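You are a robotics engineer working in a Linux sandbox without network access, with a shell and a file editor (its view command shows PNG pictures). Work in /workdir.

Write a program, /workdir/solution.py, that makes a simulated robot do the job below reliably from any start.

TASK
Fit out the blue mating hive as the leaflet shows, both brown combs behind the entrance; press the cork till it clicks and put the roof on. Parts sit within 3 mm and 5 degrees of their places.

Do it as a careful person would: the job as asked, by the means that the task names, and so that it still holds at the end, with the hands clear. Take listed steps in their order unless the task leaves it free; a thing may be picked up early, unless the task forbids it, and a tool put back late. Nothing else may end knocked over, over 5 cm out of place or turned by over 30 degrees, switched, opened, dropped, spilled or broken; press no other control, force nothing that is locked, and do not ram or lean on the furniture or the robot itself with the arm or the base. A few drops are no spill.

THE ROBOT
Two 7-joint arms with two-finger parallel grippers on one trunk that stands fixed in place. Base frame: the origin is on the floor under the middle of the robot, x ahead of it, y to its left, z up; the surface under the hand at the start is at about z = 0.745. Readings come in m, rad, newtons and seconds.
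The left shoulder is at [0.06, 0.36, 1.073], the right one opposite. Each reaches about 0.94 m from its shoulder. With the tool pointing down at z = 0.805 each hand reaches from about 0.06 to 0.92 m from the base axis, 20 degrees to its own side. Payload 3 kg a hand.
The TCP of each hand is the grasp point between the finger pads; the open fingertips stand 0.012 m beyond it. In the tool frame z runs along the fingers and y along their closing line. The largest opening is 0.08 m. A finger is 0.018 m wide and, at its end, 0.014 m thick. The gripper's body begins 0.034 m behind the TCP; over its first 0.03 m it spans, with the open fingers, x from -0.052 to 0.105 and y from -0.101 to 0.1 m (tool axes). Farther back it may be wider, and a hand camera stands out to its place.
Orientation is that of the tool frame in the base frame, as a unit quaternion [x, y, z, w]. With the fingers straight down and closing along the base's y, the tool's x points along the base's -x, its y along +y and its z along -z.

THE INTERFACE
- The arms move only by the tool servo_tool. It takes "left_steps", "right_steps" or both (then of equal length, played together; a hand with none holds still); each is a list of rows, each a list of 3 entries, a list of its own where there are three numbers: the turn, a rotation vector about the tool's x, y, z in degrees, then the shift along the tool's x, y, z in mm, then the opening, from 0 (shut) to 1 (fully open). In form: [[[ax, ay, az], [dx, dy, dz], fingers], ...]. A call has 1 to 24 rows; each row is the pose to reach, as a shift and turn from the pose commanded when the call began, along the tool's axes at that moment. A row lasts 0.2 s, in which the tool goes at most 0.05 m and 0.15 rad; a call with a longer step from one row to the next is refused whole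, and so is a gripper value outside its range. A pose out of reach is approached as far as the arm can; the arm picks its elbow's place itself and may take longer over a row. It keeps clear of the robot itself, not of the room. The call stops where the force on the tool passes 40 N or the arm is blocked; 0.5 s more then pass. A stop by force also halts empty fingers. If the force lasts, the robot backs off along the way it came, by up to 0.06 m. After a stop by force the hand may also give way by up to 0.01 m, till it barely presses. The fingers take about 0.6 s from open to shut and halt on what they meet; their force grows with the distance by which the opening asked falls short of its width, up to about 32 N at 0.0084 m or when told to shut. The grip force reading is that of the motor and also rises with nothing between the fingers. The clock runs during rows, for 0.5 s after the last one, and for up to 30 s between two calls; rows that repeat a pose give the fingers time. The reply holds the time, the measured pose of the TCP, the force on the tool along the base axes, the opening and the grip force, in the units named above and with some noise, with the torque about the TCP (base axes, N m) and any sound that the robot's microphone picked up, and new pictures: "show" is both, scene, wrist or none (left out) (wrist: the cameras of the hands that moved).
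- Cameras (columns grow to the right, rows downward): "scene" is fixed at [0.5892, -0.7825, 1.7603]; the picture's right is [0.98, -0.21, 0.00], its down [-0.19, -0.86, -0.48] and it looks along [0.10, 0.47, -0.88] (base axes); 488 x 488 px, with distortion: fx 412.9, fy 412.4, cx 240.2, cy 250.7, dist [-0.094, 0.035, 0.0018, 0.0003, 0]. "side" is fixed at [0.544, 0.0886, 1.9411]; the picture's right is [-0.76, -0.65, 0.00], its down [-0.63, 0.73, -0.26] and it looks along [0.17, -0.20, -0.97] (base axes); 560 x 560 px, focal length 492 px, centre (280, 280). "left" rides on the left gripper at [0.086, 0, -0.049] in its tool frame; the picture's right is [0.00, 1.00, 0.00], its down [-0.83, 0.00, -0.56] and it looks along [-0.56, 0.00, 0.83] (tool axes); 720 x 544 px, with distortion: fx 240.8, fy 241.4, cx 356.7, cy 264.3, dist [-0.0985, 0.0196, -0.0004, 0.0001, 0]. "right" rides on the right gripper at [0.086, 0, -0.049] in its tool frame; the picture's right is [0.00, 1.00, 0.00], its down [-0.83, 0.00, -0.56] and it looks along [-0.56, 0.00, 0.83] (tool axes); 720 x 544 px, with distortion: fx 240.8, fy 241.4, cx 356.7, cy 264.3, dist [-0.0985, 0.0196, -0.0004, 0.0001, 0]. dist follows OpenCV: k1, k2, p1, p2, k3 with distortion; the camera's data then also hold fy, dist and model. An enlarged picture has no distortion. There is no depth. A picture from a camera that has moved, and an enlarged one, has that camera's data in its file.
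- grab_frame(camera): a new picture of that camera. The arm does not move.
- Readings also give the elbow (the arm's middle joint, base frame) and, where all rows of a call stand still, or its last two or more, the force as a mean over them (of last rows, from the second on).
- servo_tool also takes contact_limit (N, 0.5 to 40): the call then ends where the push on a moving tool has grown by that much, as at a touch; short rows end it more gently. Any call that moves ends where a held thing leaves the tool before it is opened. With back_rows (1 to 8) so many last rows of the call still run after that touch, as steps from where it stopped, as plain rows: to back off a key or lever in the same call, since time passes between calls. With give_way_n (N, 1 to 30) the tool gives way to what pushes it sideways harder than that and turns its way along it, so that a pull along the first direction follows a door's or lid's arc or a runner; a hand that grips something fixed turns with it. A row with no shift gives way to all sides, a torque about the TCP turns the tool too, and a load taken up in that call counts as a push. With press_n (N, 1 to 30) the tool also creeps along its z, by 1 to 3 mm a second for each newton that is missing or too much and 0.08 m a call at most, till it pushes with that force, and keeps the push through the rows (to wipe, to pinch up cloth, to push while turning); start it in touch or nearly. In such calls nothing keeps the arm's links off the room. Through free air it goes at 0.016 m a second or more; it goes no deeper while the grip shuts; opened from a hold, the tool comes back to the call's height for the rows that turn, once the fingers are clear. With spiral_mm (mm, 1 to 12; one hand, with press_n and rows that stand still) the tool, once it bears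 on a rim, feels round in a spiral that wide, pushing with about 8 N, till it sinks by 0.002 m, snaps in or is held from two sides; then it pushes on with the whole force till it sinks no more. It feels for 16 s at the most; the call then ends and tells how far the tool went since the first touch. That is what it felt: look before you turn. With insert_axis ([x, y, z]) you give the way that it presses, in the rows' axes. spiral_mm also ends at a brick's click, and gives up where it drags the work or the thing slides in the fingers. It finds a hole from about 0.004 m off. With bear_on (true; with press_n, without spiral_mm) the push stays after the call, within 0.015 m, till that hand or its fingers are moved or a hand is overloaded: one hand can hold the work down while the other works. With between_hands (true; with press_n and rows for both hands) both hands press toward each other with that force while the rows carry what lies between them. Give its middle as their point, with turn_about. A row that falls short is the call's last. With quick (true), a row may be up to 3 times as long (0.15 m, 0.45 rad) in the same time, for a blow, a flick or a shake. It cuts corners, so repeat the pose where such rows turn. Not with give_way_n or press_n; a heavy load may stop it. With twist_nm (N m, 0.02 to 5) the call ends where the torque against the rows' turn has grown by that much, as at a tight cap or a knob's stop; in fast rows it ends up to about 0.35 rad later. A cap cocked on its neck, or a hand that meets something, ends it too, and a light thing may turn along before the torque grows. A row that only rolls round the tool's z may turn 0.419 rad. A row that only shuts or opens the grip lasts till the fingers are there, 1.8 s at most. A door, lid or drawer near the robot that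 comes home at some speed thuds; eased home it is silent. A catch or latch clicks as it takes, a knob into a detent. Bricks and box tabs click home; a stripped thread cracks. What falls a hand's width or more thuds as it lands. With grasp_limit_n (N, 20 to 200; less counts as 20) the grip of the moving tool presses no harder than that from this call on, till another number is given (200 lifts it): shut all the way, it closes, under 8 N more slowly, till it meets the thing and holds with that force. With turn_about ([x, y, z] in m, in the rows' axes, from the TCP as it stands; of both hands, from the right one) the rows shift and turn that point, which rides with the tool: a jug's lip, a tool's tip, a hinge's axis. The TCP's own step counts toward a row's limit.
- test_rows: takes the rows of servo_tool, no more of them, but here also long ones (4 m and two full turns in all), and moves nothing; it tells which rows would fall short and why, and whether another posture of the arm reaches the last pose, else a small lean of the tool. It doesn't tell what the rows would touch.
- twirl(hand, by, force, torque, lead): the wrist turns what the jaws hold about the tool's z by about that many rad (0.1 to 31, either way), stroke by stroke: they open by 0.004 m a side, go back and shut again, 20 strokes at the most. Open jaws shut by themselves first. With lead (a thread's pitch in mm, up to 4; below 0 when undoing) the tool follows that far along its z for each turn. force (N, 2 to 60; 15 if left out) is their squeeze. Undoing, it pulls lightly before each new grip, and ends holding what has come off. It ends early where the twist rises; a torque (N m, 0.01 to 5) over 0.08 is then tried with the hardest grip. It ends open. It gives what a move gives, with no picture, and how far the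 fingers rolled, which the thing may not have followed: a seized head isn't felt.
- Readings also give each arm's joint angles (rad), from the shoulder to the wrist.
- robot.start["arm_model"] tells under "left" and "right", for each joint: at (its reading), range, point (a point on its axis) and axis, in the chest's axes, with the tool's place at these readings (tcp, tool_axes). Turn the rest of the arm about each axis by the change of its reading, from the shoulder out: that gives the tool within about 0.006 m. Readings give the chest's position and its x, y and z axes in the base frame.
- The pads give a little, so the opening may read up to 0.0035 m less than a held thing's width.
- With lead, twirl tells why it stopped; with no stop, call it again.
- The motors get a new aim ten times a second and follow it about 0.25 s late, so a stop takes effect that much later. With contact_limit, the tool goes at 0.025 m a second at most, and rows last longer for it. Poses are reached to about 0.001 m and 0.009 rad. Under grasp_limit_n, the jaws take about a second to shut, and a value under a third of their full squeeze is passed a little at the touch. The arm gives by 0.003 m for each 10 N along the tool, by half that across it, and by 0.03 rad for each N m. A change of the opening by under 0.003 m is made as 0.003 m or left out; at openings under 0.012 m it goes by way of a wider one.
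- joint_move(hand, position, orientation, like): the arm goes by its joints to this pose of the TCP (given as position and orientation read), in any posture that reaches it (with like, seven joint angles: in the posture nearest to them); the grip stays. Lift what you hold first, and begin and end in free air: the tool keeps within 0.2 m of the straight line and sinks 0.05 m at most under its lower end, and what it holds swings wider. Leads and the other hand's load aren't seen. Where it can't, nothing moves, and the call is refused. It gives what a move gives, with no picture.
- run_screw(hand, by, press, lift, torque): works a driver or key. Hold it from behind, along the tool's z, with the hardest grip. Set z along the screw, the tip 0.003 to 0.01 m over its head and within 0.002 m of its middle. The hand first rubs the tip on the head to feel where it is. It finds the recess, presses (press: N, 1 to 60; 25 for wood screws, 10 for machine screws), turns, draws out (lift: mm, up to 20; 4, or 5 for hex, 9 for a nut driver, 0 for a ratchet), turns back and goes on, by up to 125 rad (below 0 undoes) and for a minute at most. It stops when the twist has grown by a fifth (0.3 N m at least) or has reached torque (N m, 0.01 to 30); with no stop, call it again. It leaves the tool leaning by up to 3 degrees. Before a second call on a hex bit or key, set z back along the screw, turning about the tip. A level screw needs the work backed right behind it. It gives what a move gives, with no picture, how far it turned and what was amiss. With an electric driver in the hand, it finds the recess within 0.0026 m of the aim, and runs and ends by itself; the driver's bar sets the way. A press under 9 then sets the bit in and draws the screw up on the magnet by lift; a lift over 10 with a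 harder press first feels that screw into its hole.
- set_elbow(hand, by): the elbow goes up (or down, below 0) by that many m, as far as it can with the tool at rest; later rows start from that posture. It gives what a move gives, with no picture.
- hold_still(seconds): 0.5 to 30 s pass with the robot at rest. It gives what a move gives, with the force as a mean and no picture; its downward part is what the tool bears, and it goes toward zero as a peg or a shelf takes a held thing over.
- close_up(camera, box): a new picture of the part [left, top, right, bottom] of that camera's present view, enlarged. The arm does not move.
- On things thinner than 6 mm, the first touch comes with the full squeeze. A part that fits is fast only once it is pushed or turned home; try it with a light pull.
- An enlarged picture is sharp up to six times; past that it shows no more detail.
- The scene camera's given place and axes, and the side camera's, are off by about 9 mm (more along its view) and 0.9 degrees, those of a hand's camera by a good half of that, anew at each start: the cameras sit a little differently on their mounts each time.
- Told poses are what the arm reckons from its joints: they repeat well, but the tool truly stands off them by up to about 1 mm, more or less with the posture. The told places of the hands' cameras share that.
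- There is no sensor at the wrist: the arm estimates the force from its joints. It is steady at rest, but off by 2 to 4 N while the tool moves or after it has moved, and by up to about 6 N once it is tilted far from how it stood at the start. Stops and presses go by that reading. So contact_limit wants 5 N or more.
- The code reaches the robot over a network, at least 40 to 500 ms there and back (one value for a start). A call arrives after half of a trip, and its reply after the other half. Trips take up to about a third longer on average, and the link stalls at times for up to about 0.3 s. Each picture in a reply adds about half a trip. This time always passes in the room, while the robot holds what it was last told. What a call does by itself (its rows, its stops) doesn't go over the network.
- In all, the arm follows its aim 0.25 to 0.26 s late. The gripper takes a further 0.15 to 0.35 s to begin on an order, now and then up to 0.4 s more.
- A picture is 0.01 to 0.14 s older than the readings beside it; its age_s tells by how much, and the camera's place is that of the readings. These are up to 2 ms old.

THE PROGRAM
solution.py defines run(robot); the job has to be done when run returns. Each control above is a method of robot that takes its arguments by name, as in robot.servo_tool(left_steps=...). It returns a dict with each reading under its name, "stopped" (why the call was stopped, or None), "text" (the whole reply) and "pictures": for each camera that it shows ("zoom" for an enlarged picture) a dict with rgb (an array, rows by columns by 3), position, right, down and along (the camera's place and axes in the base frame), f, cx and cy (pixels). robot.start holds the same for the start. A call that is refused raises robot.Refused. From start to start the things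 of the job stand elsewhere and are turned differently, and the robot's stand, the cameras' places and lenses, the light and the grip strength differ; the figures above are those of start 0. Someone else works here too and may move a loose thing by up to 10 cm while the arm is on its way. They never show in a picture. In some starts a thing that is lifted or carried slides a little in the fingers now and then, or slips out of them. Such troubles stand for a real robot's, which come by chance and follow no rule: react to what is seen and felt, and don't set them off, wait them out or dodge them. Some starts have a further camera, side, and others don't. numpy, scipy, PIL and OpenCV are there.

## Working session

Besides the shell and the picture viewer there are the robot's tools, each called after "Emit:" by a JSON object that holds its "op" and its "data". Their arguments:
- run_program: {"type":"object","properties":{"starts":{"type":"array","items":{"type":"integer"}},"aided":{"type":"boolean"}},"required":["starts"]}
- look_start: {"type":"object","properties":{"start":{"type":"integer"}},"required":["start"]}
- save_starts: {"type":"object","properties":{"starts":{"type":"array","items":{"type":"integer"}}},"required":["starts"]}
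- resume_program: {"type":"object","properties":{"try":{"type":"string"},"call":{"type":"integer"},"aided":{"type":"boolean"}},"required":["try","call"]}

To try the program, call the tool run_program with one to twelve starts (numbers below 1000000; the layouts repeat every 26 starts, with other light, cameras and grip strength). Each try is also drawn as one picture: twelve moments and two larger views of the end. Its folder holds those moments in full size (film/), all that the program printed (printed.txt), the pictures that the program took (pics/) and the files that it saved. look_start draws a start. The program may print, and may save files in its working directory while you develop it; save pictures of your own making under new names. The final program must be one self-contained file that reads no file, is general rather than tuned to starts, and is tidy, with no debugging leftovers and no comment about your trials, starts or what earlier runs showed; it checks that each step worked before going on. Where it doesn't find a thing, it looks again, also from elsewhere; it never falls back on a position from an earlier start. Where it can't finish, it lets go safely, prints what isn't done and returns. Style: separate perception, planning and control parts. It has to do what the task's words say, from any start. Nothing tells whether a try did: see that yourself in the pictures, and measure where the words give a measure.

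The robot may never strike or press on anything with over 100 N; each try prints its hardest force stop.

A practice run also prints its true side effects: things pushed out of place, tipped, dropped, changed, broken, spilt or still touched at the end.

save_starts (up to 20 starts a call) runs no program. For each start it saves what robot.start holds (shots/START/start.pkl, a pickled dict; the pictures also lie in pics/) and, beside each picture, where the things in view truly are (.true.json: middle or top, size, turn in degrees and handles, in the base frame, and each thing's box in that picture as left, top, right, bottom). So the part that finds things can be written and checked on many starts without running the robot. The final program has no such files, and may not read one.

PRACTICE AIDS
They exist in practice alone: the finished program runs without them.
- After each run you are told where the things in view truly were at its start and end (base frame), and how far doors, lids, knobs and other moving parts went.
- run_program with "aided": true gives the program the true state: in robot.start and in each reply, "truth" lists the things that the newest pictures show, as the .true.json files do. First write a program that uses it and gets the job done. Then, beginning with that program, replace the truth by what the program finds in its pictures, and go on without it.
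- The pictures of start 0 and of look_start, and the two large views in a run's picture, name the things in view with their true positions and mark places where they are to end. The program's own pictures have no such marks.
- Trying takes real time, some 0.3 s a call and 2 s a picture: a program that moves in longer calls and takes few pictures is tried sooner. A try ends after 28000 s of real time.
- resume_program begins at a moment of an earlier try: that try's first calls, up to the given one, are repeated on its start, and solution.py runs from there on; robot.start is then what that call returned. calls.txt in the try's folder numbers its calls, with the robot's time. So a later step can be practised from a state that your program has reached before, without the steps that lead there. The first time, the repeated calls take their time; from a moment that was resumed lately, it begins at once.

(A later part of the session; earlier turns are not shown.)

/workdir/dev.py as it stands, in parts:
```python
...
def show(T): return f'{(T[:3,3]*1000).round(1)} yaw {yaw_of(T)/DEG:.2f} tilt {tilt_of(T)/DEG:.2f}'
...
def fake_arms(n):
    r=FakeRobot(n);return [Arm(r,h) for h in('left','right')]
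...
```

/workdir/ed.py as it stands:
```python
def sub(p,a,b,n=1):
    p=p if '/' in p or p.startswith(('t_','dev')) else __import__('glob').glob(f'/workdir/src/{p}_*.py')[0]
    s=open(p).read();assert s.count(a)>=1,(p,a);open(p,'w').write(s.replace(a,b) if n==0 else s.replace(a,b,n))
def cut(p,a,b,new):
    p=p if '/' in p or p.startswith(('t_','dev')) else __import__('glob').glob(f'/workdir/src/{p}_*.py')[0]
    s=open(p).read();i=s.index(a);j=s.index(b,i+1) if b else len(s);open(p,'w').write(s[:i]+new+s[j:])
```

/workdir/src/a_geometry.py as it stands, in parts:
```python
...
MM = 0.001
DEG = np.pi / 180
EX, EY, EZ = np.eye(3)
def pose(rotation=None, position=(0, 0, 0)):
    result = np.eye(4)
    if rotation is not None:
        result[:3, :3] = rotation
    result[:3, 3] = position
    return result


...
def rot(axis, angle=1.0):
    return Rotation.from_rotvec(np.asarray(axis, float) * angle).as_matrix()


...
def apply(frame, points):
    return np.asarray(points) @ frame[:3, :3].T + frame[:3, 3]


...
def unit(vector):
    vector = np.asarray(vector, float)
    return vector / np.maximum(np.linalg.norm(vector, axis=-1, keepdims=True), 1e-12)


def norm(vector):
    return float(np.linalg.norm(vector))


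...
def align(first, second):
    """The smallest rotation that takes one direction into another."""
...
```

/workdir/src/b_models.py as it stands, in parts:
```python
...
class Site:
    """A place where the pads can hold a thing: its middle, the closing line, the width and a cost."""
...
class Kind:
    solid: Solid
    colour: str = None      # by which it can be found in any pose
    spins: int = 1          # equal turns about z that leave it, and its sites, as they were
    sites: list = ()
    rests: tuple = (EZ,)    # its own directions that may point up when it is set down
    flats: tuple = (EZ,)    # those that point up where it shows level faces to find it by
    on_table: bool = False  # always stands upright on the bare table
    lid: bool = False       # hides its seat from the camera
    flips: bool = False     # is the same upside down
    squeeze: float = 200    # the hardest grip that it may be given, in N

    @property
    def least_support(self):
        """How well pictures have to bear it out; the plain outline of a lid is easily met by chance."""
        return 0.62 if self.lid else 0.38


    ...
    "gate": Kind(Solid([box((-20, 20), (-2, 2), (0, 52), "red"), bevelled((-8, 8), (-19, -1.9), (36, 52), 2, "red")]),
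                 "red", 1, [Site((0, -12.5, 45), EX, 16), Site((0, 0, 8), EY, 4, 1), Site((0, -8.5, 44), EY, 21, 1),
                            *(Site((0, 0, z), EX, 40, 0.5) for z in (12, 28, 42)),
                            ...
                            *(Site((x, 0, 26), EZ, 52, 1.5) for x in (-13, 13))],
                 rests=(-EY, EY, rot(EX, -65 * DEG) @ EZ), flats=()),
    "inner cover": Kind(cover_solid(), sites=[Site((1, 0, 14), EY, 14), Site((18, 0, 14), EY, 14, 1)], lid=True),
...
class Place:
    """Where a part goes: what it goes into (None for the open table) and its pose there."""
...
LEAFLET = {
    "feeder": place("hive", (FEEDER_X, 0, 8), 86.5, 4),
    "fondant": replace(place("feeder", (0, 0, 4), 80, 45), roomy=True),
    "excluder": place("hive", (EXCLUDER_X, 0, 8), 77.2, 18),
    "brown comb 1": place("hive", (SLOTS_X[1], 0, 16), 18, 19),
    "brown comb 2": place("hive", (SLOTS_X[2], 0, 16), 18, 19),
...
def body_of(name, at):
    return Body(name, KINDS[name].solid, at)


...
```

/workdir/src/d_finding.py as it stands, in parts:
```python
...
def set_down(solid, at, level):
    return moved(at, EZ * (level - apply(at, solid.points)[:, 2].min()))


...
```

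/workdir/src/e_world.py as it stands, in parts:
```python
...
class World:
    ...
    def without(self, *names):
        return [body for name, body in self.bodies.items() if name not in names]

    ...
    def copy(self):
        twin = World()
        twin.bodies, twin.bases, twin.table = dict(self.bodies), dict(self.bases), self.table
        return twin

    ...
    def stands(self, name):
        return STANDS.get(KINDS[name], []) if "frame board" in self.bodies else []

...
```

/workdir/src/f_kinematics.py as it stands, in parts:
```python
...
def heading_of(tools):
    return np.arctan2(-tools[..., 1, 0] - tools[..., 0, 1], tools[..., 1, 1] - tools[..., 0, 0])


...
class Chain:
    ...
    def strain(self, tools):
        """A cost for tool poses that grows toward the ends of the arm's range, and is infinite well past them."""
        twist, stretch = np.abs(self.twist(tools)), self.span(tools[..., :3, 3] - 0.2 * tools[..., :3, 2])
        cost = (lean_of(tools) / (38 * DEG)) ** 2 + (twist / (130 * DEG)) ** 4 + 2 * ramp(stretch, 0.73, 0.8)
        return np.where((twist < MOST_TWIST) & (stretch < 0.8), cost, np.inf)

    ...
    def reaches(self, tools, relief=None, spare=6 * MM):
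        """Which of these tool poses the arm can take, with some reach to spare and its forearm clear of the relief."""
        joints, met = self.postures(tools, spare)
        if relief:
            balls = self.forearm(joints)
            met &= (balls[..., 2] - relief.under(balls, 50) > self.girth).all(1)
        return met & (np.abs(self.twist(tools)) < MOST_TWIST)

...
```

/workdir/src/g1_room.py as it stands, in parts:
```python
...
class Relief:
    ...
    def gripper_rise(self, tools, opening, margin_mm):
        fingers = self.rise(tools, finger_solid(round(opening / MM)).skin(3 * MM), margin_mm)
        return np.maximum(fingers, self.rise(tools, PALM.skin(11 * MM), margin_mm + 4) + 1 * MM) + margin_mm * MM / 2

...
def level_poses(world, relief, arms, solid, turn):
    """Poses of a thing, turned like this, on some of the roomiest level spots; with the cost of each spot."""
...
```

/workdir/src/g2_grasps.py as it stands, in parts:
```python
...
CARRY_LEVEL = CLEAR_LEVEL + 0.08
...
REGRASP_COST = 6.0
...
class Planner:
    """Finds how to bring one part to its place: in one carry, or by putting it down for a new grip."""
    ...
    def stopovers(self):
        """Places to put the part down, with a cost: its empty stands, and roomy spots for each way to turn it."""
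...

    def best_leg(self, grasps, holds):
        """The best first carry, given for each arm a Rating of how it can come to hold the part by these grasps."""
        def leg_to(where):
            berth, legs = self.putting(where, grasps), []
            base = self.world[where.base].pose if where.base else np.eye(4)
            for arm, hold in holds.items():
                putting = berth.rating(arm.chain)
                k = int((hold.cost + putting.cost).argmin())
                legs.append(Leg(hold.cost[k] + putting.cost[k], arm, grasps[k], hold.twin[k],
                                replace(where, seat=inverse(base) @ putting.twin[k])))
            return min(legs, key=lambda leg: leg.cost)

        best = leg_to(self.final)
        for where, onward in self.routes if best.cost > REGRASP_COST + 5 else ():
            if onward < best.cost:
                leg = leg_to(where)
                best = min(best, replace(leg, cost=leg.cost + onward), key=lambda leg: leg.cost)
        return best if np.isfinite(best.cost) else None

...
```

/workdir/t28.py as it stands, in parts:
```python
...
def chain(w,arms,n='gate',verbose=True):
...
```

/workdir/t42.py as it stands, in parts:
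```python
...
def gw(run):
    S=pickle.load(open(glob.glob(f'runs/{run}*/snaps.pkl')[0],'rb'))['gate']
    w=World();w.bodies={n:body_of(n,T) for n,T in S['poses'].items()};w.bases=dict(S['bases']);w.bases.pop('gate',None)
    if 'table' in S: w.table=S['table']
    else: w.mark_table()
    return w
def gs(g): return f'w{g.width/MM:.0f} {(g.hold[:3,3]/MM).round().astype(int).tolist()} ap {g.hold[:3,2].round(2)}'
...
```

```bash
cd /workdir && cat src/f_kinematics.py && cat > t43.py <<'E'
from t42 import *
for run,st in [('032_start2',2),('026_start7',7)]:
    w=gw(run);arms=fake_arms(st);P=Planner(w,arms,n,LEAFLET[n])
    ang=lambda g:int(round(np.arctan2(g.hold[1,2],-g.hold[2,2])/DEG))
    G=[g for g in P.grasps if round(g.width/MM)==16 and ang(g) in (45,)]
    for where in list(w.stands(n))+[LEAFLET[n]]:
        goal=w.goal(where);print(where.base,show(goal))
        for g in G:
            T=(goal@g.hold)[None];hi=T.copy();hi[:,2,3]=CARRY_LEVEL
            print('   ',gs(g),'hd',round(heading_of(T[0])/DEG),'rise',(P.relief.gripper_rise(T,g.opening,1)*1000).round(1),[(a.side[0],a.chain.strain(T).round(1)[0],bool(a.chain.reaches(T)[0]),bool(a.chain.reaches(T,P.relief)[0]),bool(a.chain.reaches(hi)[0])) for a in arms])
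E
python3 t43.py
```

```text
# ======================================================================================
# Planning, part 1: what the arms can reach, and paths for the tool
# ======================================================================================

DOWN = np.diag([-1.0, 1, -1])
MOST_TWIST = 150 * DEG


def wrap(angle):
    return (angle + np.pi) % (2 * np.pi) - np.pi


def tool_pose(position, heading, direction=-EZ):
    """The tool pointing in a direction; at heading 0 and straight down, its camera looks ahead."""
    return pose(align(-EZ, direction) @ rot(EZ, heading) @ DOWN, position)


def heading_of(tools):
    return np.arctan2(-tools[..., 1, 0] - tools[..., 0, 1], tools[..., 1, 1] - tools[..., 0, 0])


def lean_of(tools):
    return np.arccos(np.clip(-tools[..., 2, 2], -1, 1))


def capped(vectors, longest):
    return vectors * np.minimum(1, longest / np.maximum(np.linalg.norm(vectors, axis=-1, keepdims=True), 1e-9))


class Chain:
    """The joints of one arm."""

    def __init__(self, start, side):
        model, chest = start["arm_model"][side], pose(np.array(start["chest axes"]).T, start["chest position"])
        self.points, self.axes = apply(chest, model["point"]), unit(np.array(model["axis"]) @ chest[:3, :3].T)
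        self.tool = chest @ pose(Rotation.from_matrix(np.array(model["tool_axes"]).T).as_matrix(), model["tcp"])
        self.at, limits = np.array(model["at"]), np.array(model["range"])
        self.low, self.high = limits[:, 0] + 0.1, limits[:, 1] - 0.1
        self.shoulder = self.points[0]
        self.girth = 70 * MM    # how far the middle of the forearm has to stay above things
        self.middle_twist = (heading_of(self.tool) - self.bearing(self.tool[:3, 3])
                             + np.sign(self.axes[6, 2]) * (limits[6].mean() - self.at[6]))

    def bearing(self, points):
        return np.arctan2(points[..., 1] - self.shoulder[1], points[..., 0] - self.shoulder[0])

    def span(self, points):
        return np.linalg.norm((points - self.shoulder)[..., :2], axis=-1)

    def twist(self, tools):
        """How far the wrist's last joint stands off the middle of its range."""
        return wrap(heading_of(tools) - self.bearing(tools[..., :3, 3]) - self.middle_twist)

    def strain(self, tools):
        """A cost for tool poses that grows toward the ends of the arm's range, and is infinite well past them."""
        twist, stretch = np.abs(self.twist(tools)), self.span(tools[..., :3, 3] - 0.2 * tools[..., :3, 2])
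        cost = (lean_of(tools) / (38 * DEG)) ** 2 + (twist / (130 * DEG)) ** 4 + 2 * ramp(stretch, 0.73, 0.8)
        return np.where((twist < MOST_TWIST) & (stretch < 0.8), cost, np.inf)

    def forward(self, joints):
        """The tool's axes and place, and each joint's axis and point, for many postures."""
        turn, offset, axes, points = np.tile(np.eye(3), (len(joints), 1, 1)), np.zeros((len(joints), 3)), [], []
        for axis, point, change in zip(self.axes, self.points, (joints - self.at).T):
            axes.append(turn @ axis)
            points.append(turn @ point + offset)
            turn = turn @ Rotation.from_rotvec(change[:, None] * axis).as_matrix()
            offset = points[-1] - turn @ point
        return turn @ self.tool[:3, :3], turn @ self.tool[:3, 3] + offset, np.stack(axes, 1), np.stack(points, 1)

    def postures(self, tools, spare):
        """Joint angles for these tool poses, pushed out by the spare; and which of the poses they meet."""
        goals = tools[:, :3, 3] + spare * unit(tools[:, :3, 3] - 0.2 * tools[:, :3, 2] - self.shoulder)
        joints = np.tile(self.at, (len(tools), 1))
        joints[:, 0] += np.sign(self.axes[0, 2]) * (self.bearing(goals) - self.bearing(self.tool[:3, 3]))
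        joints[:, 6] += np.sign(self.axes[6, 2]) * (self.twist(tools) - self.twist(self.tool))
        willing = np.array([1, 1, 0.4, 1, 1, 1, 1])
        for _ in range(30):
            turn, place, axes, points = self.forward(np.clip(joints, self.low, self.high, out=joints))
            miss = goals - place
            slant = Rotation.from_matrix(tools[:, :3, :3] @ turn.transpose(0, 2, 1)).as_rotvec()
            jacobian = np.concatenate([np.cross(axes, place[:, None] - points), 0.3 * axes], axis=2) * willing[:, None]
            error = np.hstack([capped(miss, 0.06), 0.3 * capped(slant, 0.2)])
            pull = np.linalg.solve(jacobian.transpose(0, 2, 1) @ jacobian + 3e-4 * np.eye(6), error[..., None])
            joints += capped((jacobian @ pull)[..., 0] * willing, 0.5)
        return joints, (np.linalg.norm(miss, axis=1) < 1 * MM) & (np.linalg.norm(slant, axis=1) < 0.4 * DEG)

    def forearm(self, joints):
        """The middles of some balls that hold the forearm's lower end, which bulges toward the other arm."""
        _, _, axes, points = self.forward(joints)
        inward = axes[:, 5] * -np.sign(self.shoulder[1] * self.axes[5, 1])
        upward = axes[:, 4] * np.sign(self.axes[4] @ (self.points[3] - self.points[5]))
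        return np.stack([points[:, 5] + aside * inward + back * upward
                         for aside, back in ((0, 0), (0.075, 0), (0.06, 0.08), (0.04, 0.16), (0, 0.22))], axis=1)

    def reaches(self, tools, relief=None, spare=6 * MM):
        """Which of these tool poses the arm can take, with some reach to spare and its forearm clear of the relief."""
        joints, met = self.postures(tools, spare)
        if relief:
            balls = self.forearm(joints)
            met &= (balls[..., 2] - relief.under(balls, 50) > self.girth).all(1)
        return met & (np.abs(self.twist(tools)) < MOST_TWIST)

    def sweep(self, start, end, pivot=np.zeros(3)):
        """A way between two tool poses that turns within the wrist's range, the pivot going straight."""
        ends = np.array([start, end])
        first, last = self.twist(ends) + self.bearing(ends[:, :3, 3]) + self.middle_twist

        def at(share):
            direction = (1 - share) * start[:3, 2] + share * end[:3, 2]
            result = tool_pose((1 - share) * apply(start, pivot) + share * apply(end, pivot),
                               first + share * (last - first), direction)
            return result @ shift(*-pivot)
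        return at


def eased(way):
    """Rows along a way (a function from 0..1 to poses) that start and end gently."""
    samples = [way(share) for share in np.linspace(0, 1, 13)]
    strides = 12 * max(max(distance(a, b) / 0.046, angle_between(a, b) / 0.14) for a, b in zip(samples, samples[1:]))
    for count in itertools.count(1):
        speeds = np.minimum(np.minimum(np.arange(1, count + 1), np.arange(count, 0, -1)) / 3, 1)
        if speeds.sum() >= strides:
            return [way(share) for share in np.cumsum(speeds) / speeds.sum()]


def line(start, end):
    return eased(functools.partial(between, start, end))


def creep(start, end, stride):
    """Rows at an even pace."""
    count = int(np.ceil(max(distance(start, end) / stride, angle_between(start, end) / (1.5 * DEG), 1)))
    return [between(start, end, k / count) for k in range(1, count + 1)]
frame board [ 620.8 -445.6  756.9] yaw -91.27 tilt 0.04
    w16 [0, -18, 51] ap [ 0.    0.71 -0.71] hd 179 rise [-22.2] [('l', np.float64(inf), False, False, False), ('r', np.float64(2.9), False, False, True)]
    w16 [0, -16, 49] ap [ 0.    0.71 -0.71] hd 179 rise [-20.1] [('l', np.float64(inf), False, False, False), ('r', np.float64(2.8), False, False, True)]
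    w16 [0, -18, 51] ap [ 0.    0.71 -0.71] hd -1 rise [-17.9] [('l', np.float64(inf), False, False, False), ('r', np.float64(1.4), False, False, True)]
    w16 [0, -16, 49] ap [ 0.    0.71 -0.71] hd -1 rise [-15.7] [('l', np.float64(inf), False, False, False), ('r', np.float64(1.4), False, False, True)]
frame board [ 620.8 -445.6  756.9] yaw 88.73 tilt 0.04
    w16 [0, -18, 51] ap [ 0.    0.71 -0.71] hd -1 rise [6.9] [('l', np.float64(inf), False, False, False), ('r', np.float64(1.4), True, True, True)]
    w16 [0, -16, 49] ap [ 0.    0.71 -0.71] hd -1 rise [9.] [('l', np.float64(inf), False, False, False), ('r', np.float64(1.4), True, True, True)]
    w16 [0, -18, 51] ap [ 0.    0.71 -0.71] hd 179 rise [62.1] [('l', np.float64(inf), False, False, False), ('r', np.float64(2.8), True, True, True)]
    w16 [0, -16, 49] ap [ 0.    0.71 -0.71] hd 179 rise [64.2] [('l', np.float64(inf), False, False, False), ('r', np.float64(2.8), True, True, True)]
hive [ 652.9 -207.5  753. ] yaw -6.58 tilt 0.18
    w16 [0, -18, 51] ap [ 0.    0.71 -0.71] hd -97 rise [-13.5] [('l', np.float64(inf), False, False, False), ('r', np.float64(inf), False, False, False)]
    w16 [0, -16, 49] ap [ 0.    0.71 -0.71] hd -97 rise [-8.9] [('l', np.float64(inf), False, False, False), ('r', np.float64(inf), False, False, False)]
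    w16 [0, -18, 51] ap [ 0.    0.71 -0.71] hd 83 rise [-13.5] [('l', np.float64(inf), False, False, False), ('r', np.float64(1.4), True, True, True)]
    w16 [0, -16, 49] ap [ 0.    0.71 -0.71] hd 83 rise [-8.9] [('l', np.float64(inf), False, False, False), ('r', np.float64(1.4), True, True, True)]
frame board [ 661.9 -428.3  757.6] yaw -87.22 tilt 0.30
    w16 [0, -18, 51] ap [ 0.    0.71 -0.71] hd -177 rise [-22.2] [('l', np.float64(inf), False, False, False), ('r', np.float64(2.9), False, False, True)]
    w16 [0, -16, 49] ap [ 0.    0.71 -0.71] hd -177 rise [-20.1] [('l', np.float64(inf), False, False, False), ('r', np.float64(2.9), False, False, True)]
    w16 [0, -18, 51] ap [ 0.    0.71 -0.71] hd 3 rise [-19.] [('l', np.float64(inf), False, False, False), ('r', np.float64(1.4), False, False, True)]
    w16 [0, -16, 49] ap [ 0.    0.71 -0.71] hd 3 rise [-16.9] [('l', np.float64(inf), False, False, False), ('r', np.float64(1.4), False, False, True)]
frame board [ 661.9 -428.3  757.6] yaw 92.78 tilt 0.30
    w16 [0, -18, 51] ap [ 0.    0.71 -0.71] hd 3 rise [6.9] [('l', np.float64(inf), False, False, False), ('r', np.float64(2.4), True, True, True)]
    w16 [0, -16, 49] ap [ 0.    0.71 -0.71] hd 3 rise [9.1] [('l', np.float64(inf), False, False, False), ('r', np.float64(2.3), True, True, True)]
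    w16 [0, -18, 51] ap [ 0.    0.71 -0.71] hd -177 rise [62.1] [('l', np.float64(inf), False, False, False), ('r', np.float64(3.9), True, True, True)]
    w16 [0, -16, 49] ap [ 0.    0.71 -0.71] hd -177 rise [64.3] [('l', np.float64(inf), False, False, False), ('r', np.float64(3.8), True, True, True)]
hive [ 682.2 -248.7  753.5] yaw -23.70 tilt 0.14
    w16 [0, -18, 51] ap [ 0.    0.71 -0.71] hd -114 rise [-13.5] [('l', np.float64(inf), False, False, False), ('r', np.float64(inf), False, False, False)]
    w16 [0, -16, 49] ap [ 0.    0.71 -0.71] hd -114 rise [-8.9] [('l', np.float64(inf), False, False, False), ('r', np.float64(inf), False, False, False)]
    w16 [0, -18, 51] ap [ 0.    0.71 -0.71] hd 66 rise [-1.8] [('l', np.float64(inf), False, False, False), ('r', np.float64(1.4), True, True, True)]
    w16 [0, -16, 49] ap [ 0.    0.71 -0.71] hd 66 rise [0.3] [('l', np.float64(inf), False, False, False), ('r', np.float64(1.4), True, True, True)]
```

```bash
cd /workdir && export OMP_NUM_THREADS=1 OPENBLAS_NUM_THREADS=1 && python3 - <<'E'
from ed import *
sub('b','[Site((0, -12.5, 45), EX, 16), Site((0, 0, 8), EY, 4, 1), Site((0, -8.5, 44), EY, 21, 1),','[Site((0, -12.5, 45), EX, 16, step=7.5),\n                            Site((0, 0, 8), EY, 4, 1), Site((0, -8.5, 44), EY, 21, 1),')
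E
time python3 t42.py
```

```text
032_start2 hive [ 706.7 -151.4  744.8] yaw -6.58 tilt 0.18 board [ 726.4 -530.5  745. ] yaw -91.27 tilt 0.04 1257
  endings {(16, 1): [0, 7, 15, 23, 30, 37, 45, 52]}
  stand put {(16, 1): [0, 7, 15, 23, 30], (21, 0): [0], (40, 1): [-45, -30, -15, 0, 15, 30], (4, 0): [0]} onward 1.4
  stand put {(16, 1): [0, 7, 15, 23, 30, 37], (21, 0): [0], (40, 1): [-30, -15, 0, 15, 30, 45], (4, 0): [0]} onward 4.0
  routes 5.187497854232788
     [-0. -1. -0.] 32 0 [(inf, [705.0, -326.0]), (inf, [645.0, -611.0]), (inf, [780.0, -341.0])]
     [0. 1. 0.] 32 0 [(inf, [705.0, -274.0]), (inf, [645.0, -559.0]), (inf, [780.0, -289.0])]
     [0.   0.91 0.42] 32 8 [(17.0, [664.0, -566.0]), (17.0, [672.0, -585.0]), (19.8, [724.0, -281.0])]
  take from back {(16, 1): [37, 45, 52, 60, 68, 75, 82, 90, 98, 105, 112, 120, 128, 135, 142]}
032_start8 hive [689.8 -59.4 744.6] yaw 87.02 tilt 0.12 board [ 778.8 -444.7  745. ] yaw -90.50 tilt 0.05 1257
  endings {(16, 1): [0, 7]}
  stand put {(16, 1): [0, 7, 15, 23, 30, 37], (21, 0): [0], (40, 1): [-45, -30, -15, 0, 15, 30], (4, 0): [0]} onward 3.7
  stand put {(16, 1): [0, 7, 15, 23, 30, 37], (21, 0): [0], (40, 1): [-30, -15, 0, 15, 30, 45], (4, 0): [0]} onward 4.8
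  routes 5.266926288604736
     [-0. -1. -0.] 32 0 [(inf, [705.0, -536.0]), (inf, [720.0, -266.0]), (inf, [885.0, -206.0])]
     [0. 1. 0.] 32 0 [(inf, [705.0, -484.0]), (inf, [720.0, -214.0]), (inf, [885.0, -154.0])]
     [0.   0.91 0.42] 32 5 [(19.3, [724.0, -491.0]), (19.3, [732.0, -510.0]), (21.1, [724.0, -529.0])]
  take from back {(16, 1): [52, 60, 68, 75, 82, 90, 98, 105, 112, 120, 128, 135]}
026_start7 hive [ 750.2 -210.8  745.3] yaw -23.70 tilt 0.14 board [ 773.3 -505.4  745. ] yaw -87.22 tilt 0.30 1257
  endings {(16, 1): [0, 7, 15, 23, 30, 37, 45, 52]}
  stand put {(16, 1): [0, 7, 15, 23, 30, 37], (21, 0): [0], (40, 1): [-30, -15, 0, 15, 30], (4, 0): [0]} onward 1.4
  stand put {(16, 1): [0, 7, 15, 23, 30, 37], (21, 0): [0], (40, 1): [-30, -15, 0, 15, 30], (4, 0): [0]} onward 4.1
  routes 7.144863843917847
     [-0. -1. -0.] 32 23 [(14.6, [783.0, 228.0]), (14.6, [798.0, -48.0]), (22.6, [735.0, 341.0])]
     [0. 1. 0.] 32 0 [(inf, [780.0, -4.0]), (inf, [735.0, 341.0]), (inf, [705.0, -559.0])]
     [0.   0.91 0.42] 32 4 [(17.0, [724.0, -566.0]), (17.0, [732.0, -585.0]), (17.1, [724.0, -604.0])]
  take from back {(16, 1): [37, 45, 52, 60, 68, 75, 82, 90, 98, 105, 112, 120, 128, 135, 142]}
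026_start0 hive [704.9 -47.4 745.3] yaw 115.40 tilt 0.08 board [ 742.9 -439.7  745.1] yaw -87.16 tilt 0.03 1257
  endings {(16, 1): [0]}
  stand put {(16, 1): [0, 7, 15, 23, 30], (21, 0): [0], (40, 1): [-30, -15, 0, 15, 30], (4, 0): [0]} onward 5.8
  stand put {(21, 0): [0], (40, 1): [-30, -15, 0, 15, 30], (4, 0): [0]} onward inf
  routes 4.817495346069336
     [-0. -1. -0.] 32 0 [(inf, [660.0, -266.0]), (inf, [675.0, -536.0]), (inf, [735.0, -266.0])]
     [0. 1. 0.] 32 0 [(inf, [660.0, -214.0]), (inf, [675.0, -484.0]), (inf, [735.0, -214.0])]
     [0.   0.91 0.42] 32 4 [(22.6, [694.0, -491.0]), (22.6, [702.0, -510.0]), (23.5, [649.0, -146.0])]
  take from back {(16, 1): [37, 45, 52, 60, 68, 75, 82, 90, 98, 105, 112, 120, 128, 135, 142]}
018 hive [ 749.9 -115.8  744.6] yaw -4.95 tilt 0.12 board [ 733.9 -433.5  744.9] yaw -87.45 tilt 0.03 1257
  endings {(16, 1): [0, 7, 15, 23, 30]}
  stand put {(16, 1): [0, 7, 15, 23, 30], (21, 0): [0], (40, 1): [-45, -30, -15, 0, 15, 30], (4, 0): [0]} onward 1.4
  stand put {(16, 1): [0, 7, 15, 23, 30, 37], (21, 0): [0], (40, 1): [-30, -15, 0, 15, 30, 45], (4, 0): [0]} onward 3.8
  routes 5.18657374382019
     [-0. -1. -0.] 32 0 [(inf, [675.0, 19.0]), (inf, [750.0, 4.0]), (inf, [660.0, -521.0])]
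     [0. 1. 0.] 32 0 [(inf, [675.0, 71.0]), (inf, [750.0, 56.0]), (inf, [660.0, -469.0])]
     [0.   0.91 0.42] 32 4 [(17.0, [679.0, -476.0]), (17.0, [687.0, -495.0]), (18.7, [694.0, 26.0])]
  take from back {(16, 1): [37, 45, 52, 60, 68, 75, 82, 90, 98, 105, 112, 120, 128, 135]}
real	0m28.961s
user	0m28.743s
sys	0m0.164s
```

```bash
cd /workdir && export OMP_NUM_THREADS=1 OPENBLAS_NUM_THREADS=1 && grep -n "\.rests\|\.takings\|\.detours\|\.routes\|stopovers\|\.onward" src/*.py && cat src/g3_pushes.py && grep -n "def set_down" -A8 src/a_geometry.py && grep -n "def align" -A10 src/a_geometry.py
```

```text
src/d_finding.py:252:        turns = [at[:3, :3].T @ rot(EZ, yaw) @ align(up, EZ) for up in (EZ, -EZ, *kind.rests)
src/g2_grasps.py:133:    def stopovers(self):
src/g2_grasps.py:140:        for up, yaw in itertools.product(self.kind.rests, np.arange(0, 360, 45) * DEG):
src/g2_grasps.py:147:        return [(where, self.costs(self.taking(self.world.goal(where))) + cost) for where, cost in self.stopovers()]
src/g2_grasps.py:152:        direct = [(where, (taking + self.endings).min()) for where, taking in self.takings]
src/g2_grasps.py:159:        return sorted(((where, (taking + self.detours).min()) for where, taking in self.takings), key=lambda x: x[1])
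src/g2_grasps.py:174:        for where, onward in self.routes if best.cost > REGRASP_COST + 5 else ():
src/g3_pushes.py:111:            total += min(planner.onward(start), planner.endings.min() + 2 * REGRASP_COST, 50)
src/g4_tight.py:183:             and KINDS[other].rests and not KINDS[other].lid and way_to(other) < 0.16]
src/g4_tight.py:196:    for up in kind.rests:
src/g4_tight.py:222:            rated.append((cost + min((taking + planner.detours).min(), 30), tool))
src/k_job.py:78:        if arm and (arm.held.name != name or (self.fumbles >= 2 and KINDS[name].rests)):
# ======================================================================================
# Planning, part 4: pressing on things and moving them along the table
# ======================================================================================

TELLING_PARTS = ("feeder", "excluder", "yellow frame 1", "gate", "inner cover", "cell holder", "cork", "roof")


def fingertip_poses(arm, relief, point):
    """Tool poses that set the shut fingertips on a point, and their costs."""
    slants = [(0, 0), (10, 0), *itertools.product((20, 30, 40, 48, 54), (0, -25, 25))]
    directions = [rot(EZ, arm.chain.bearing(point) + aside * DEG) @ rot(EY, -lean * DEG) @ -EZ for lean, aside in slants]
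    tools = np.array([tool_pose(point, heading * DEG, direction)
                      for direction in directions for heading in range(0, 360, 15)])
    tips = apply_all(tools, finger_solid(0).points)
    lowest = tips[..., 2] < tips[..., 2].min(1, keepdims=True) + 0.5 * MM
    tools[:, :3, 3] += point - (tips * lowest[..., None]).sum(1) / lowest.sum(1, keepdims=True)
    high = tools.copy()
    high[:, 2, 3] = CLEAR_LEVEL + 0.05
    able = arm.chain.reaches(tools, relief) & arm.chain.reaches(high) & (relief.gripper_rise(tools, 0, 1) < 3 * MM)
    tight = relief.gripper_rise(tools, 0, 6) > 5 * MM
    return tools, np.where(able, arm.chain.strain(tools) + 2 * tight, np.inf)


def fingertip_pose(arms, relief, point):
    """The arm and the tool pose that best set the shut fingertips on a point."""
    options = [(costs.min(), arm, tools[costs.argmin()]) for arm in arms
               for tools, costs in [fingertip_poses(arm, relief, point)]]
    cost, arm, tool = min(options, key=lambda option: option[0])
    if np.isinf(cost):
        raise Setback("no hand can get at it")
    return arm, tool


def way_into_reach(arms, body, least=0.0):
    """The arm nearest to a thing, and the way toward it that brings the thing into easy reach."""
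    arm = min(arms, key=lambda arm: arm.chain.span(body.middle))
    return arm, -rot(EZ, arm.chain.bearing(body.middle)) @ EX * max(arm.chain.span(body.middle) - EASY_SPAN, least)


def slides_freely(world, name, way):
    body = world[name]
    path = poses_at(moved(body.pose, EZ * 3 * MM), np.linspace(0.1, 1, 10)[:, None] * way)
    points = apply_all(path, body.solid.skin(body.solid.radius / 8))
    return least_gap(points, world.without(name, *world.riders(name))) > 0


def headings_of(world):
    """Directions all round, among them those along and across the rack."""
    rack = yaw_of(world["frame board"].pose) if "frame board" in world.bodies else 0
    return rack + np.arange(0, 360, 15) * DEG


def ways_out(world, arm, name, lengths):
    """The ways along which a thing can slide to a handier place, and the cost of each place; the best first."""
    middle, relief = world[name].middle, Relief(world.without(name, *world.riders(name)))
    ways = np.array([rot(EZ, heading) @ EX * length for heading in headings_of(world) for length in lengths])
    costs = awkwardness(relief, arm, middle + ways)
    good = ((costs < awkwardness(relief, arm, middle) - 0.3)
            & (world.overhang(middle + ways) < max(world.overhang(middle), -10 * MM)))
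    order = [k for k in np.argsort(costs) if good[k] and slides_freely(world, name, ways[k])]
    return ways[order], costs[order]


def leading_spots(body, way):
    """Points on a thing's top, a little short of the edge that goes ahead along this way."""
    points = body.middle + np.arange(0, body.solid.radius, 4 * MM)[:, None] * unit(way)
    points[:, 2] = Relief([body]).under(points)
    on_top = points[body.solid.gaps(apply(inverse(body.pose), points), 5 * MM) < 1 * MM]
    return on_top[np.argsort(np.abs(np.arange(len(on_top)) - (len(on_top) - 6)))[:11:2]]


def plan_drag(world, arms, name):
    """The arm, its pose for pressing on a thing's top, and the way along which the thing is to trail it; or None."""
    relief, others = Relief(world.without()), Relief(world.without(name, *world.riders(name)))
    arm, straight = way_into_reach(arms, world[name], 25 * MM)
    for way in [straight] if KINDS[name].lid else ways_out(world, arm, name, (0.03, 0.06, 0.1, 0.15))[0][:12]:
        for point in leading_spots(world[name], way):
            tools, costs = fingertip_poses(arm, relief, point)
            for share in (0.25, 0.5, 0.75, 1):
                able = np.flatnonzero(np.isfinite(costs))
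                onward = shift(*share * way) @ tools[able]
                if len(able):
                    costs[able[(others.gripper_rise(onward, 0, 3) > 0) | ~arm.chain.reaches(onward, others)]] = np.inf
            if np.isfinite(costs.min()):
                return arm, tools[costs.argmin()], way
    return None


def plan_centring(world, name):
    """A spot on a seated part's top and the way to slide it, if the part lies off the middle of its seat."""
    body, seat = world[name], world.goal(LEAFLET[name])
    way, angle = offset_of(name, body.pose, seat)
    if way < 1.7 * MM and angle < 3 * DEG:
        return None
    now = min(twins_of(name, body.pose), key=lambda twin: angle_between(twin, seat))
    spots = body.solid.high * [(0, share, 1) for share in ((-0.6, 0.6) if angle > 2.5 * DEG else (0,))]
    ways = (apply(seat, spots) - apply(now, spots)) * (1, 1, 0)
    best = np.linalg.norm(ways, axis=1).argmax()
    return apply(now, spots[best]), ways[best]


def trouble_with(world, arms, at):
    """How hard the parts that are still to come would be to fit with the hive at this pose."""
    trial, total = world.copy(), 0.0
    trial.put("hive", at)
    for name, where in LEAFLET.items():
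        if name in TELLING_PARTS and name in trial.bodies and trial.bases.get(name) != where.base:
            planner, start = Planner(trial, arms, name, where), trial[name].pose
            if KINDS[name].lid:
                start = moved(start, way_into_reach(arms, trial[name])[1])
            total += min(planner.onward(start), planner.endings.min() + 2 * REGRASP_COST, 50)
        trial.put(name, trial.goal(where))
        trial.bases[name] = where.base
    return total


def hive_moves(world, arms):
    """For each of some turns, the roomiest pose in reach that the hive can be slid to; the easiest first."""
    hive, others = world["hive"], world.without("hive", *world.riders("hive"))
    drawn = [body.at(moved(body.pose, way_into_reach(arms, body)[1])) for body in others if KINDS[body.name].lid]
    relief, later = Relief(others), Relief(others + drawn)
    rim = hive.solid.skin(6 * MM)
    rim = rim[(rim[:, 2] < 5 * MM) & (np.abs(rim[:, :2]) > (0.11, 0.055)).any(1)] * (1, 1, 0)
    spots, moves = world.table_spots(), []
    for turn in np.array([0, -20, 20, -45, 45, -70, 70, -100, 100]) * DEG:
        poses = poses_at(pose(rot(EZ, yaw_of(hive.pose) + turn)), spots)
        rims = apply_all(poses, rim)
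        room = later.room(rims, 2 * MM).min(1)
        costs = (4 * remoteness(arms, spots) + 3 * ramp(room, 60 * MM, 0) + abs(turn)
                 + 3 * np.linalg.norm(spots - hive.pose[:3, 3], axis=1) + 9 * (room < 8 * MM))
        costs[world.overhang(rims).max(1) > 40 * MM] = np.inf
        for k in np.argsort(costs)[:min(np.isfinite(costs).sum(), 40)]:
            path = np.array([between(hive.pose, poses[k], share) for share in np.linspace(0.1, 1, 16)])
            if relief.under(apply_all(path, rim), 2).max() < TABLE + 2 * MM:
                moves.append((costs[k], poses[k]))
                break
    return [at for _, at in sorted(moves, key=lambda move: move[0])]


def plan_hive_move(world, arms, failed):
    """The leg that slides the hive to where the job is plainly easier, or None."""
    least, best = trouble_with(world, arms, world["hive"].pose) - REGRASP_COST, None
    for at in hive_moves(world, arms)[:6]:
        trouble = trouble_with(world, arms, at) + angle_between(at, world["hive"].pose)
        leg = Planner(world, arms, "hive", Place(None, at)).from_table(failed) if trouble < least else None
        if leg:
            least, best = trouble, leg
    return best
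```

```bash
cd /workdir && grep -n "def set_down" -A8 src/*.py; grep -n "def align" -A10 src/*.py; sed -n 150,268p src/d_finding.py
```

```text
src/d_finding.py:9:def set_down(solid, at, level):
src/d_finding.py-10-    return moved(at, EZ * (level - apply(at, solid.points)[:, 2].min()))
src/d_finding.py-11-
src/d_finding.py-12-
src/d_finding.py-13-@functools.lru_cache(maxsize=None)
src/d_finding.py-14-def level_edges(solid, up):
src/d_finding.py-15-    """For a solid lying with this direction up: its pose, points on the rims of its top faces, their directions."""
src/d_finding.py-16-    lying = set_down(solid, pose(align(up, EZ)), 0)
src/d_finding.py-17-    normals = solid.edge_normals @ lying[:3, :3].T
src/a_geometry.py:87:def align(first, second):
src/a_geometry.py-88-    """The smallest rotation that takes one direction into another."""
src/a_geometry.py-89-    first, second = unit(first), unit(second)
src/a_geometry.py-90-    axis = np.cross(first, second)
src/a_geometry.py-91-    if norm(axis) < 1e-9:
src/a_geometry.py-92-        if first @ second > 0:
src/a_geometry.py-93-            return np.eye(3)
src/a_geometry.py-94-        axis = np.cross(first, EX if abs(first[0]) < 0.9 else EY)
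src/a_geometry.py-95-    return rot(unit(axis), np.arccos(np.clip(first @ second, -1, 1)))
src/a_geometry.py-96-
src/a_geometry.py-97-
        weighted = normals.T * weights[:, None]
        places = np.linalg.solve(weighted @ normals, weighted @ room[..., None])[..., 0]
        beyond = (places @ normals.T - room) / scale
        weights = 1 / (1 + np.where(beyond > 0, beyond, beyond / 2) ** 2)
    costs = np.log1p(beyond ** 2).sum(1) + np.maximum(TABLE - places[:, 2] - lowest, 0) / (2 * MM)
    order = np.argsort(costs)
    square = order[np.abs(turns[order, 2]).max(1) > 0.99]
    return [[pose(turns[k], places[k]) for k in ranked[:count]] for ranked in (square, order)]


def colour_guesses(kind, views, others):
    """Lists of guesses for the most promising patches of the thing's colour."""
    found = [blobs(kind, view, others) for view in views] if kind.colour else []
    ranked = sorted(itertools.chain(*found), key=lambda blob: -blob.promise)
    for rank in range(4):
        if ranked:
            same = [blob for blob in ranked if ranked[0].gap(blob) < 0.7 * kind.solid.radius]
            partners = list({blob.view: blob for blob in reversed(same)}.values())
            for patches in [partners, same[:1]][:min(len(partners), 2)]:
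                yield from poses_from_blobs(kind, patches, 8 >> rank)
            ranked = [blob for blob in ranked if blob not in same]


def edge_guesses(kind, views, others):
    """A list of guesses for each view and each way in which the thing may lie flat."""
    base, count = (TABLE, 10) if kind.on_table else (TABLE + BOARD, 5 if kind.lid else 3)
    for view, up in itertools.product(views, kind.flats):
        turns = (0, np.pi) if kind.spins == 1 else (0,)
        yield [found @ pose(rot(up, turn)) for found in scan(kind, up, view, others, base, count) for turn in turns]


def interleaved(lists):
    return [item for rank in itertools.zip_longest(*lists) for item in rank if item is not None]


def offset_of(name, at, goal):
    """How far a thing stands off a pose: the way of its middle, and the angle."""
    kind = KINDS[name]
    way = norm(apply(at, kind.solid.centre) - apply(goal, kind.solid.centre))
    if kind.spins == ROUND:
        return way, tilt_of(inverse(at) @ goal)
    return way, min(angle_between(at, twin) for twin in twins_of(name, goal))


def alike(name, first, second, way=5 * MM, angle=12 * DEG):
    return all(np.less(offset_of(name, first, second), (way, angle)))


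def least_gap(points, bodies):
    """How near these points come to the table or the bodies; below zero where they sink in."""
    gaps = [body.solid.gaps(apply(inverse(body.pose), points), 30 * MM).min() for body in bodies]
    return min([points[..., 2].min() - TABLE, *gaps])


def clearance(body, others):
    return least_gap(apply(body.pose, body.solid.skin(body.solid.radius / 8)),
                     [other for other in others if other.name != body.name])


def colour_share(body, views, others, facing=-1.0):
    """How much of a body's coloured surface (where it faces upward more than this) has that colour in the views."""
    colour, values = KINDS[body.name].colour, []
    for view in views if colour else ():
        pixels = view.project(apply(body.pose, body.solid.skin(body.solid.radius / 5)))
        pixels = pixels[view.inside(pixels)]
        _, normal, material, owner = view.hits(pixels, body, others)
        shown = (owner == 0) & (normal[:, 2] > facing) & (material == colour)
        if shown.any():
            values += list(likeness(colour, view.sample(view.smooth, pixels[shown])))
    return sum(values) / (len(values) + 2)


def best_fit(name, guesses, views, others, leeway, resting=False):
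    """Of these guesses, the one that fits the views best (and, if so asked, rests on something), or None."""
    def merit(estimate):
        gap = clearance(estimate.body, others) if resting else 0
        unrest = max(max(-gap, gap - BOARD * KINDS[name].lid) - 2.5 * MM, 0)
        tint = colour_share(estimate.body, views, others) if resting else 1
        return estimate.found_worth * estimate.support ** 3 * np.exp(-unrest / (4 * MM)) * (0.1 + tint) ** 2

    taken = [other.pose for other in others if other.solid is KINDS[name].solid and other.name != name]
    estimates = [Estimate(body_of(name, guess), leeway) for guess in guesses]
    widest = float(np.clip(KINDS[name].solid.radius / MM / 8, 4, 12))
    for most, reaches, count in ((45, (widest, 0.6 * widest, 2), 80), (6, (0.6 * widest, 3, 1.5, 0.8), 150),
                                 (2, (3, 1.5, 0.8, 0.6), 300)):
        chosen = []
        for estimate in estimates:
            if len(chosen) < most and not any(alike(name, estimate.body.pose, e.body.pose) for e in chosen):
                chosen.append(estimate)
        for estimate in chosen:
            fit([estimate], views, others, reaches, count=count)
        free = [e for e in chosen if not any(alike(name, e.body.pose, other, 12 * MM, 0.5) for other in taken)]
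        estimates = sorted(free, key=merit, reverse=True)
    return estimates[0] if estimates else None


def tumbled(name, at):
    """The poses that a squat thing could be mistaken for: turned over about the middle of its most telling part."""
    kind = KINDS[name]
    size, pivot = kind.solid.high - kind.solid.low, kind.solid.centre
    if kind.spins == ROUND:
        pivot = coloured_points(kind).mean(0) if kind.colour else pivot
        turns = [at[:3, :3].T @ rot(EZ, yaw) @ align(up, EZ) for up in (EZ, -EZ, *kind.rests)
                 for yaw in np.arange(12 if abs(up[2]) < 0.9 else 1) * np.pi / 6]
    else:
        turns = Rotation.create_group("O").as_matrix()
        turns = turns[np.abs(np.abs(turns) @ size - size).max(1) < 13 * MM]
    return [at @ pose(turn, pivot) @ shift(*-pivot) for turn in turns]


def recognise(name, views, others, hints=()):
    """The best fit of a thing anywhere in these views, or None."""
    kind = KINDS[name]
    leeway = doubt(20, 0.2, 0.1, 10) if kind.on_table else doubt(20, 10, 15, 15)
    guesses = interleaved([hints, *edge_guesses(kind, views, others), *colour_guesses(kind, views, others)])
    best = best_fit(name, guesses, views, others, leeway, resting=not kind.on_table)
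    if best and not (kind.on_table or kind.lid):
        best = best_fit(name, [best.body.pose, *tumbled(name, best.body.pose)], views, others, leeway, resting=True)
    return best
```

```bash
cd /workdir && export OMP_NUM_THREADS=1 OPENBLAS_NUM_THREADS=1 && python3 - <<'E'
from ed import *
sub('b','''    flats: tuple = (EZ,)    # those''','''    brinks: tuple = ()      # those that point up where, let go, it falls into the first of its rests
    flats: tuple = (EZ,)    # those''')
sub('b','''rests=(-EY, EY, rot(EX, -65 * DEG) @ EZ), flats=()),''','''rests=(rot(EX, -65 * DEG) @ EZ, -EY), flats=(),
                 brinks=(unit((0, 0.08, 1)), unit((0.47, 0.85, 0.24)), unit((-0.47, 0.85, 0.24)))),''')
cut('g2','''    def stopovers(self):''','''    def best_leg(''','''    def stopovers(self):
        """Places to put the part down, the pose that it then takes, and a cost: its empty stands and roomy spots."""
        world, kind = self.world, self.kind
        taken = [body.middle for body in world.without(self.name)]
        for stand in world.stands(self.name):
            if min(norm(body_of(self.name, world.goal(stand)).middle - middle) for middle in taken) > 20 * MM:
                yield [stand], world.goal(stand), REGRASP_COST
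        for up, yaw in itertools.product(kind.rests, np.arange(0, 360, 45) * DEG):
            for at, cost in level_poses(world, self.relief, self.arms, kind.solid, rot(EZ, yaw) @ align(up, EZ)):
                level = apply(at, kind.solid.points)[:, 2].min()
                falling = [Place(None, set_down(kind.solid, at @ pose(align(brink, up)), level), drop=4 * MM)
                           for brink in kind.brinks if up is kind.rests[0]]
                yield [Place(None, at, drop=13 * MM), *falling], at, REGRASP_COST + cost / 2

    @functools.cached_property
    def takings(self):
        """Each stopover, with what it costs each arm to take the part from there by each grasp."""
        return [(where, taking + cost + 2 * (k > 0)) for places, at, cost in self.stopovers()
                for taking in [self.costs(self.taking(at))] for k, where in enumerate(places)]

    @functools.cached_property
    def detours(self):
        """Like endings, but the part may be put down on its way, up to three times."""
        putting = functools.lru_cache(maxsize=None)(lambda where: self.costs(self.putting(where, self.grasps)))
        costs = self.endings
        for _ in range(3 if self.kind.brinks else 1):
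            onward = [(where, (taking + costs).min()) for where, taking in self.takings]
            costs = np.min([costs, *(putting(where) + cost for where, cost in onward if np.isfinite(cost))], axis=0)
        return costs

    @property
    def routes(self):
        """Each stopover, with the cost of going on from there to the part's place; the cheapest first."""
        return sorted(((where, (taking + self.detours).min()) for where, taking in self.takings), key=lambda x: x[1])

''')
sub('g4','rated.append((cost + min((taking + planner.detours).min(), 30), tool))','rated.append((cost + min((taking + planner.detours).min(), 60), tool))')
E
sed -n 125,170p src/g2_grasps.py; time python3 t42.py | grep -v "stand put\|endings\|take from"
```

```text
    def endings(self):
        return self.costs(self.putting(self.final, self.grasps))

    def onward(self, at):
        """The cost of bringing the part from this pose to its place in one carry."""
        return (self.costs(self.taking(at)) + self.endings).min()

    def stopovers(self):
        """Places to put the part down, the pose that it then takes, and a cost: its empty stands and roomy spots."""
        world, kind = self.world, self.kind
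        taken = [body.middle for body in world.without(self.name)]
        for stand in world.stands(self.name):
            if min(norm(body_of(self.name, world.goal(stand)).middle - middle) for middle in taken) > 20 * MM:
                yield [stand], world.goal(stand), REGRASP_COST
        for up, yaw in itertools.product(kind.rests, np.arange(0, 360, 45) * DEG):
            for at, cost in level_poses(world, self.relief, self.arms, kind.solid, rot(EZ, yaw) @ align(up, EZ)):
                level = apply(at, kind.solid.points)[:, 2].min()
                falling = [Place(None, set_down(kind.solid, at @ pose(align(brink, up)), level), drop=4 * MM)
                           for brink in kind.brinks if up is kind.rests[0]]
                yield [Place(None, at, drop=13 * MM), *falling], at, REGRASP_COST + cost / 2

    def takings(self):
        """Each stopover, with what it costs each arm to take the part from there by each grasp."""
        return [(where, taking + cost + 2 * (k > 0)) for places, at, cost in self.stopovers()
                for taking in [self.costs(self.taking(at))] for k, where in enumerate(places)]

    def detours(self):
        """Like endings, but the part may be put down on its way, up to three times."""
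        putting = functools.lru_cache(maxsize=None)(lambda where: self.costs(self.putting(where, self.grasps)))
        costs = self.endings
        for _ in range(3 if self.kind.brinks else 1):
            onward = [(where, (taking + costs).min()) for where, taking in self.takings]
            costs = np.min([costs, *(putting(where) + cost for where, cost in onward if np.isfinite(cost))], axis=0)
        return costs

    @property
    def routes(self):
        """Each stopover, with the cost of going on from there to the part's place; the cheapest first."""
        return sorted(((where, (taking + self.detours).min()) for where, taking in self.takings), key=lambda x: x[1])

    def best_leg(self, grasps, holds):
        """The best first carry, given for each arm a Rating of how it can come to hold the part by these grasps."""
        def leg_to(where):
032_start2 hive [ 706.7 -151.4  744.8] yaw -6.58 tilt 0.18 board [ 726.4 -530.5  745. ] yaw -91.27 tilt 0.04 1257
  routes 5.86485481262207
     [0.   0.91 0.42] 32 17 [(17.0, [664.0, -566.0]), (17.0, [672.0, -585.0]), (19.8, [724.0, -281.0])]
     [-0. -1. -0.] 32 0 [(inf, [705.0, -326.0]), (inf, [645.0, -611.0]), (inf, [780.0, -341.0])]
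032_start8 hive [689.8 -59.4 744.6] yaw 87.02 tilt 0.12 board [ 778.8 -444.7  745. ] yaw -90.50 tilt 0.05 1257
  routes 5.710065126419067
     [0.   0.91 0.42] 32 13 [(19.3, [724.0, -491.0]), (19.3, [732.0, -510.0]), (21.1, [724.0, -529.0])]
     [-0. -1. -0.] 32 0 [(inf, [705.0, -536.0]), (inf, [720.0, -266.0]), (inf, [885.0, -206.0])]
026_start7 hive [ 750.2 -210.8  745.3] yaw -23.70 tilt 0.14 board [ 773.3 -505.4  745. ] yaw -87.22 tilt 0.30 1257
  routes 10.940216064453125
     [0.   0.91 0.42] 32 24 [(17.0, [724.0, -566.0]), (17.0, [732.0, -585.0]), (17.1, [724.0, -604.0])]
     [-0. -1. -0.] 32 24 [(14.6, [783.0, 228.0]), (14.6, [798.0, -48.0]), (22.6, [735.0, 341.0])]
026_start0 hive [704.9 -47.4 745.3] yaw 115.40 tilt 0.08 board [ 742.9 -439.7  745.1] yaw -87.16 tilt 0.03 1257
  routes 6.73832106590271
     [0.   0.91 0.42] 32 21 [(22.6, [694.0, -491.0]), (22.6, [702.0, -510.0]), (23.5, [649.0, -146.0])]
     [-0. -1. -0.] 32 12 [(36.5, [656.0, -165.0]), (40.2, [686.0, -240.0]), (44.6, [693.0, -492.0])]
018 hive [ 749.9 -115.8  744.6] yaw -4.95 tilt 0.12 board [ 733.9 -433.5  744.9] yaw -87.45 tilt 0.03 1257
  routes 6.208650350570679
     [0.   0.91 0.42] 32 17 [(17.0, [679.0, -476.0]), (17.0, [687.0, -495.0]), (18.7, [694.0, 26.0])]
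     [-0. -1. -0.] 32 1 [(41.5, [686.0, -240.0]), (inf, [675.0, 19.0]), (inf, [750.0, 4.0])]
real	0m36.666s
user	0m36.484s
sys	0m0.144s
```

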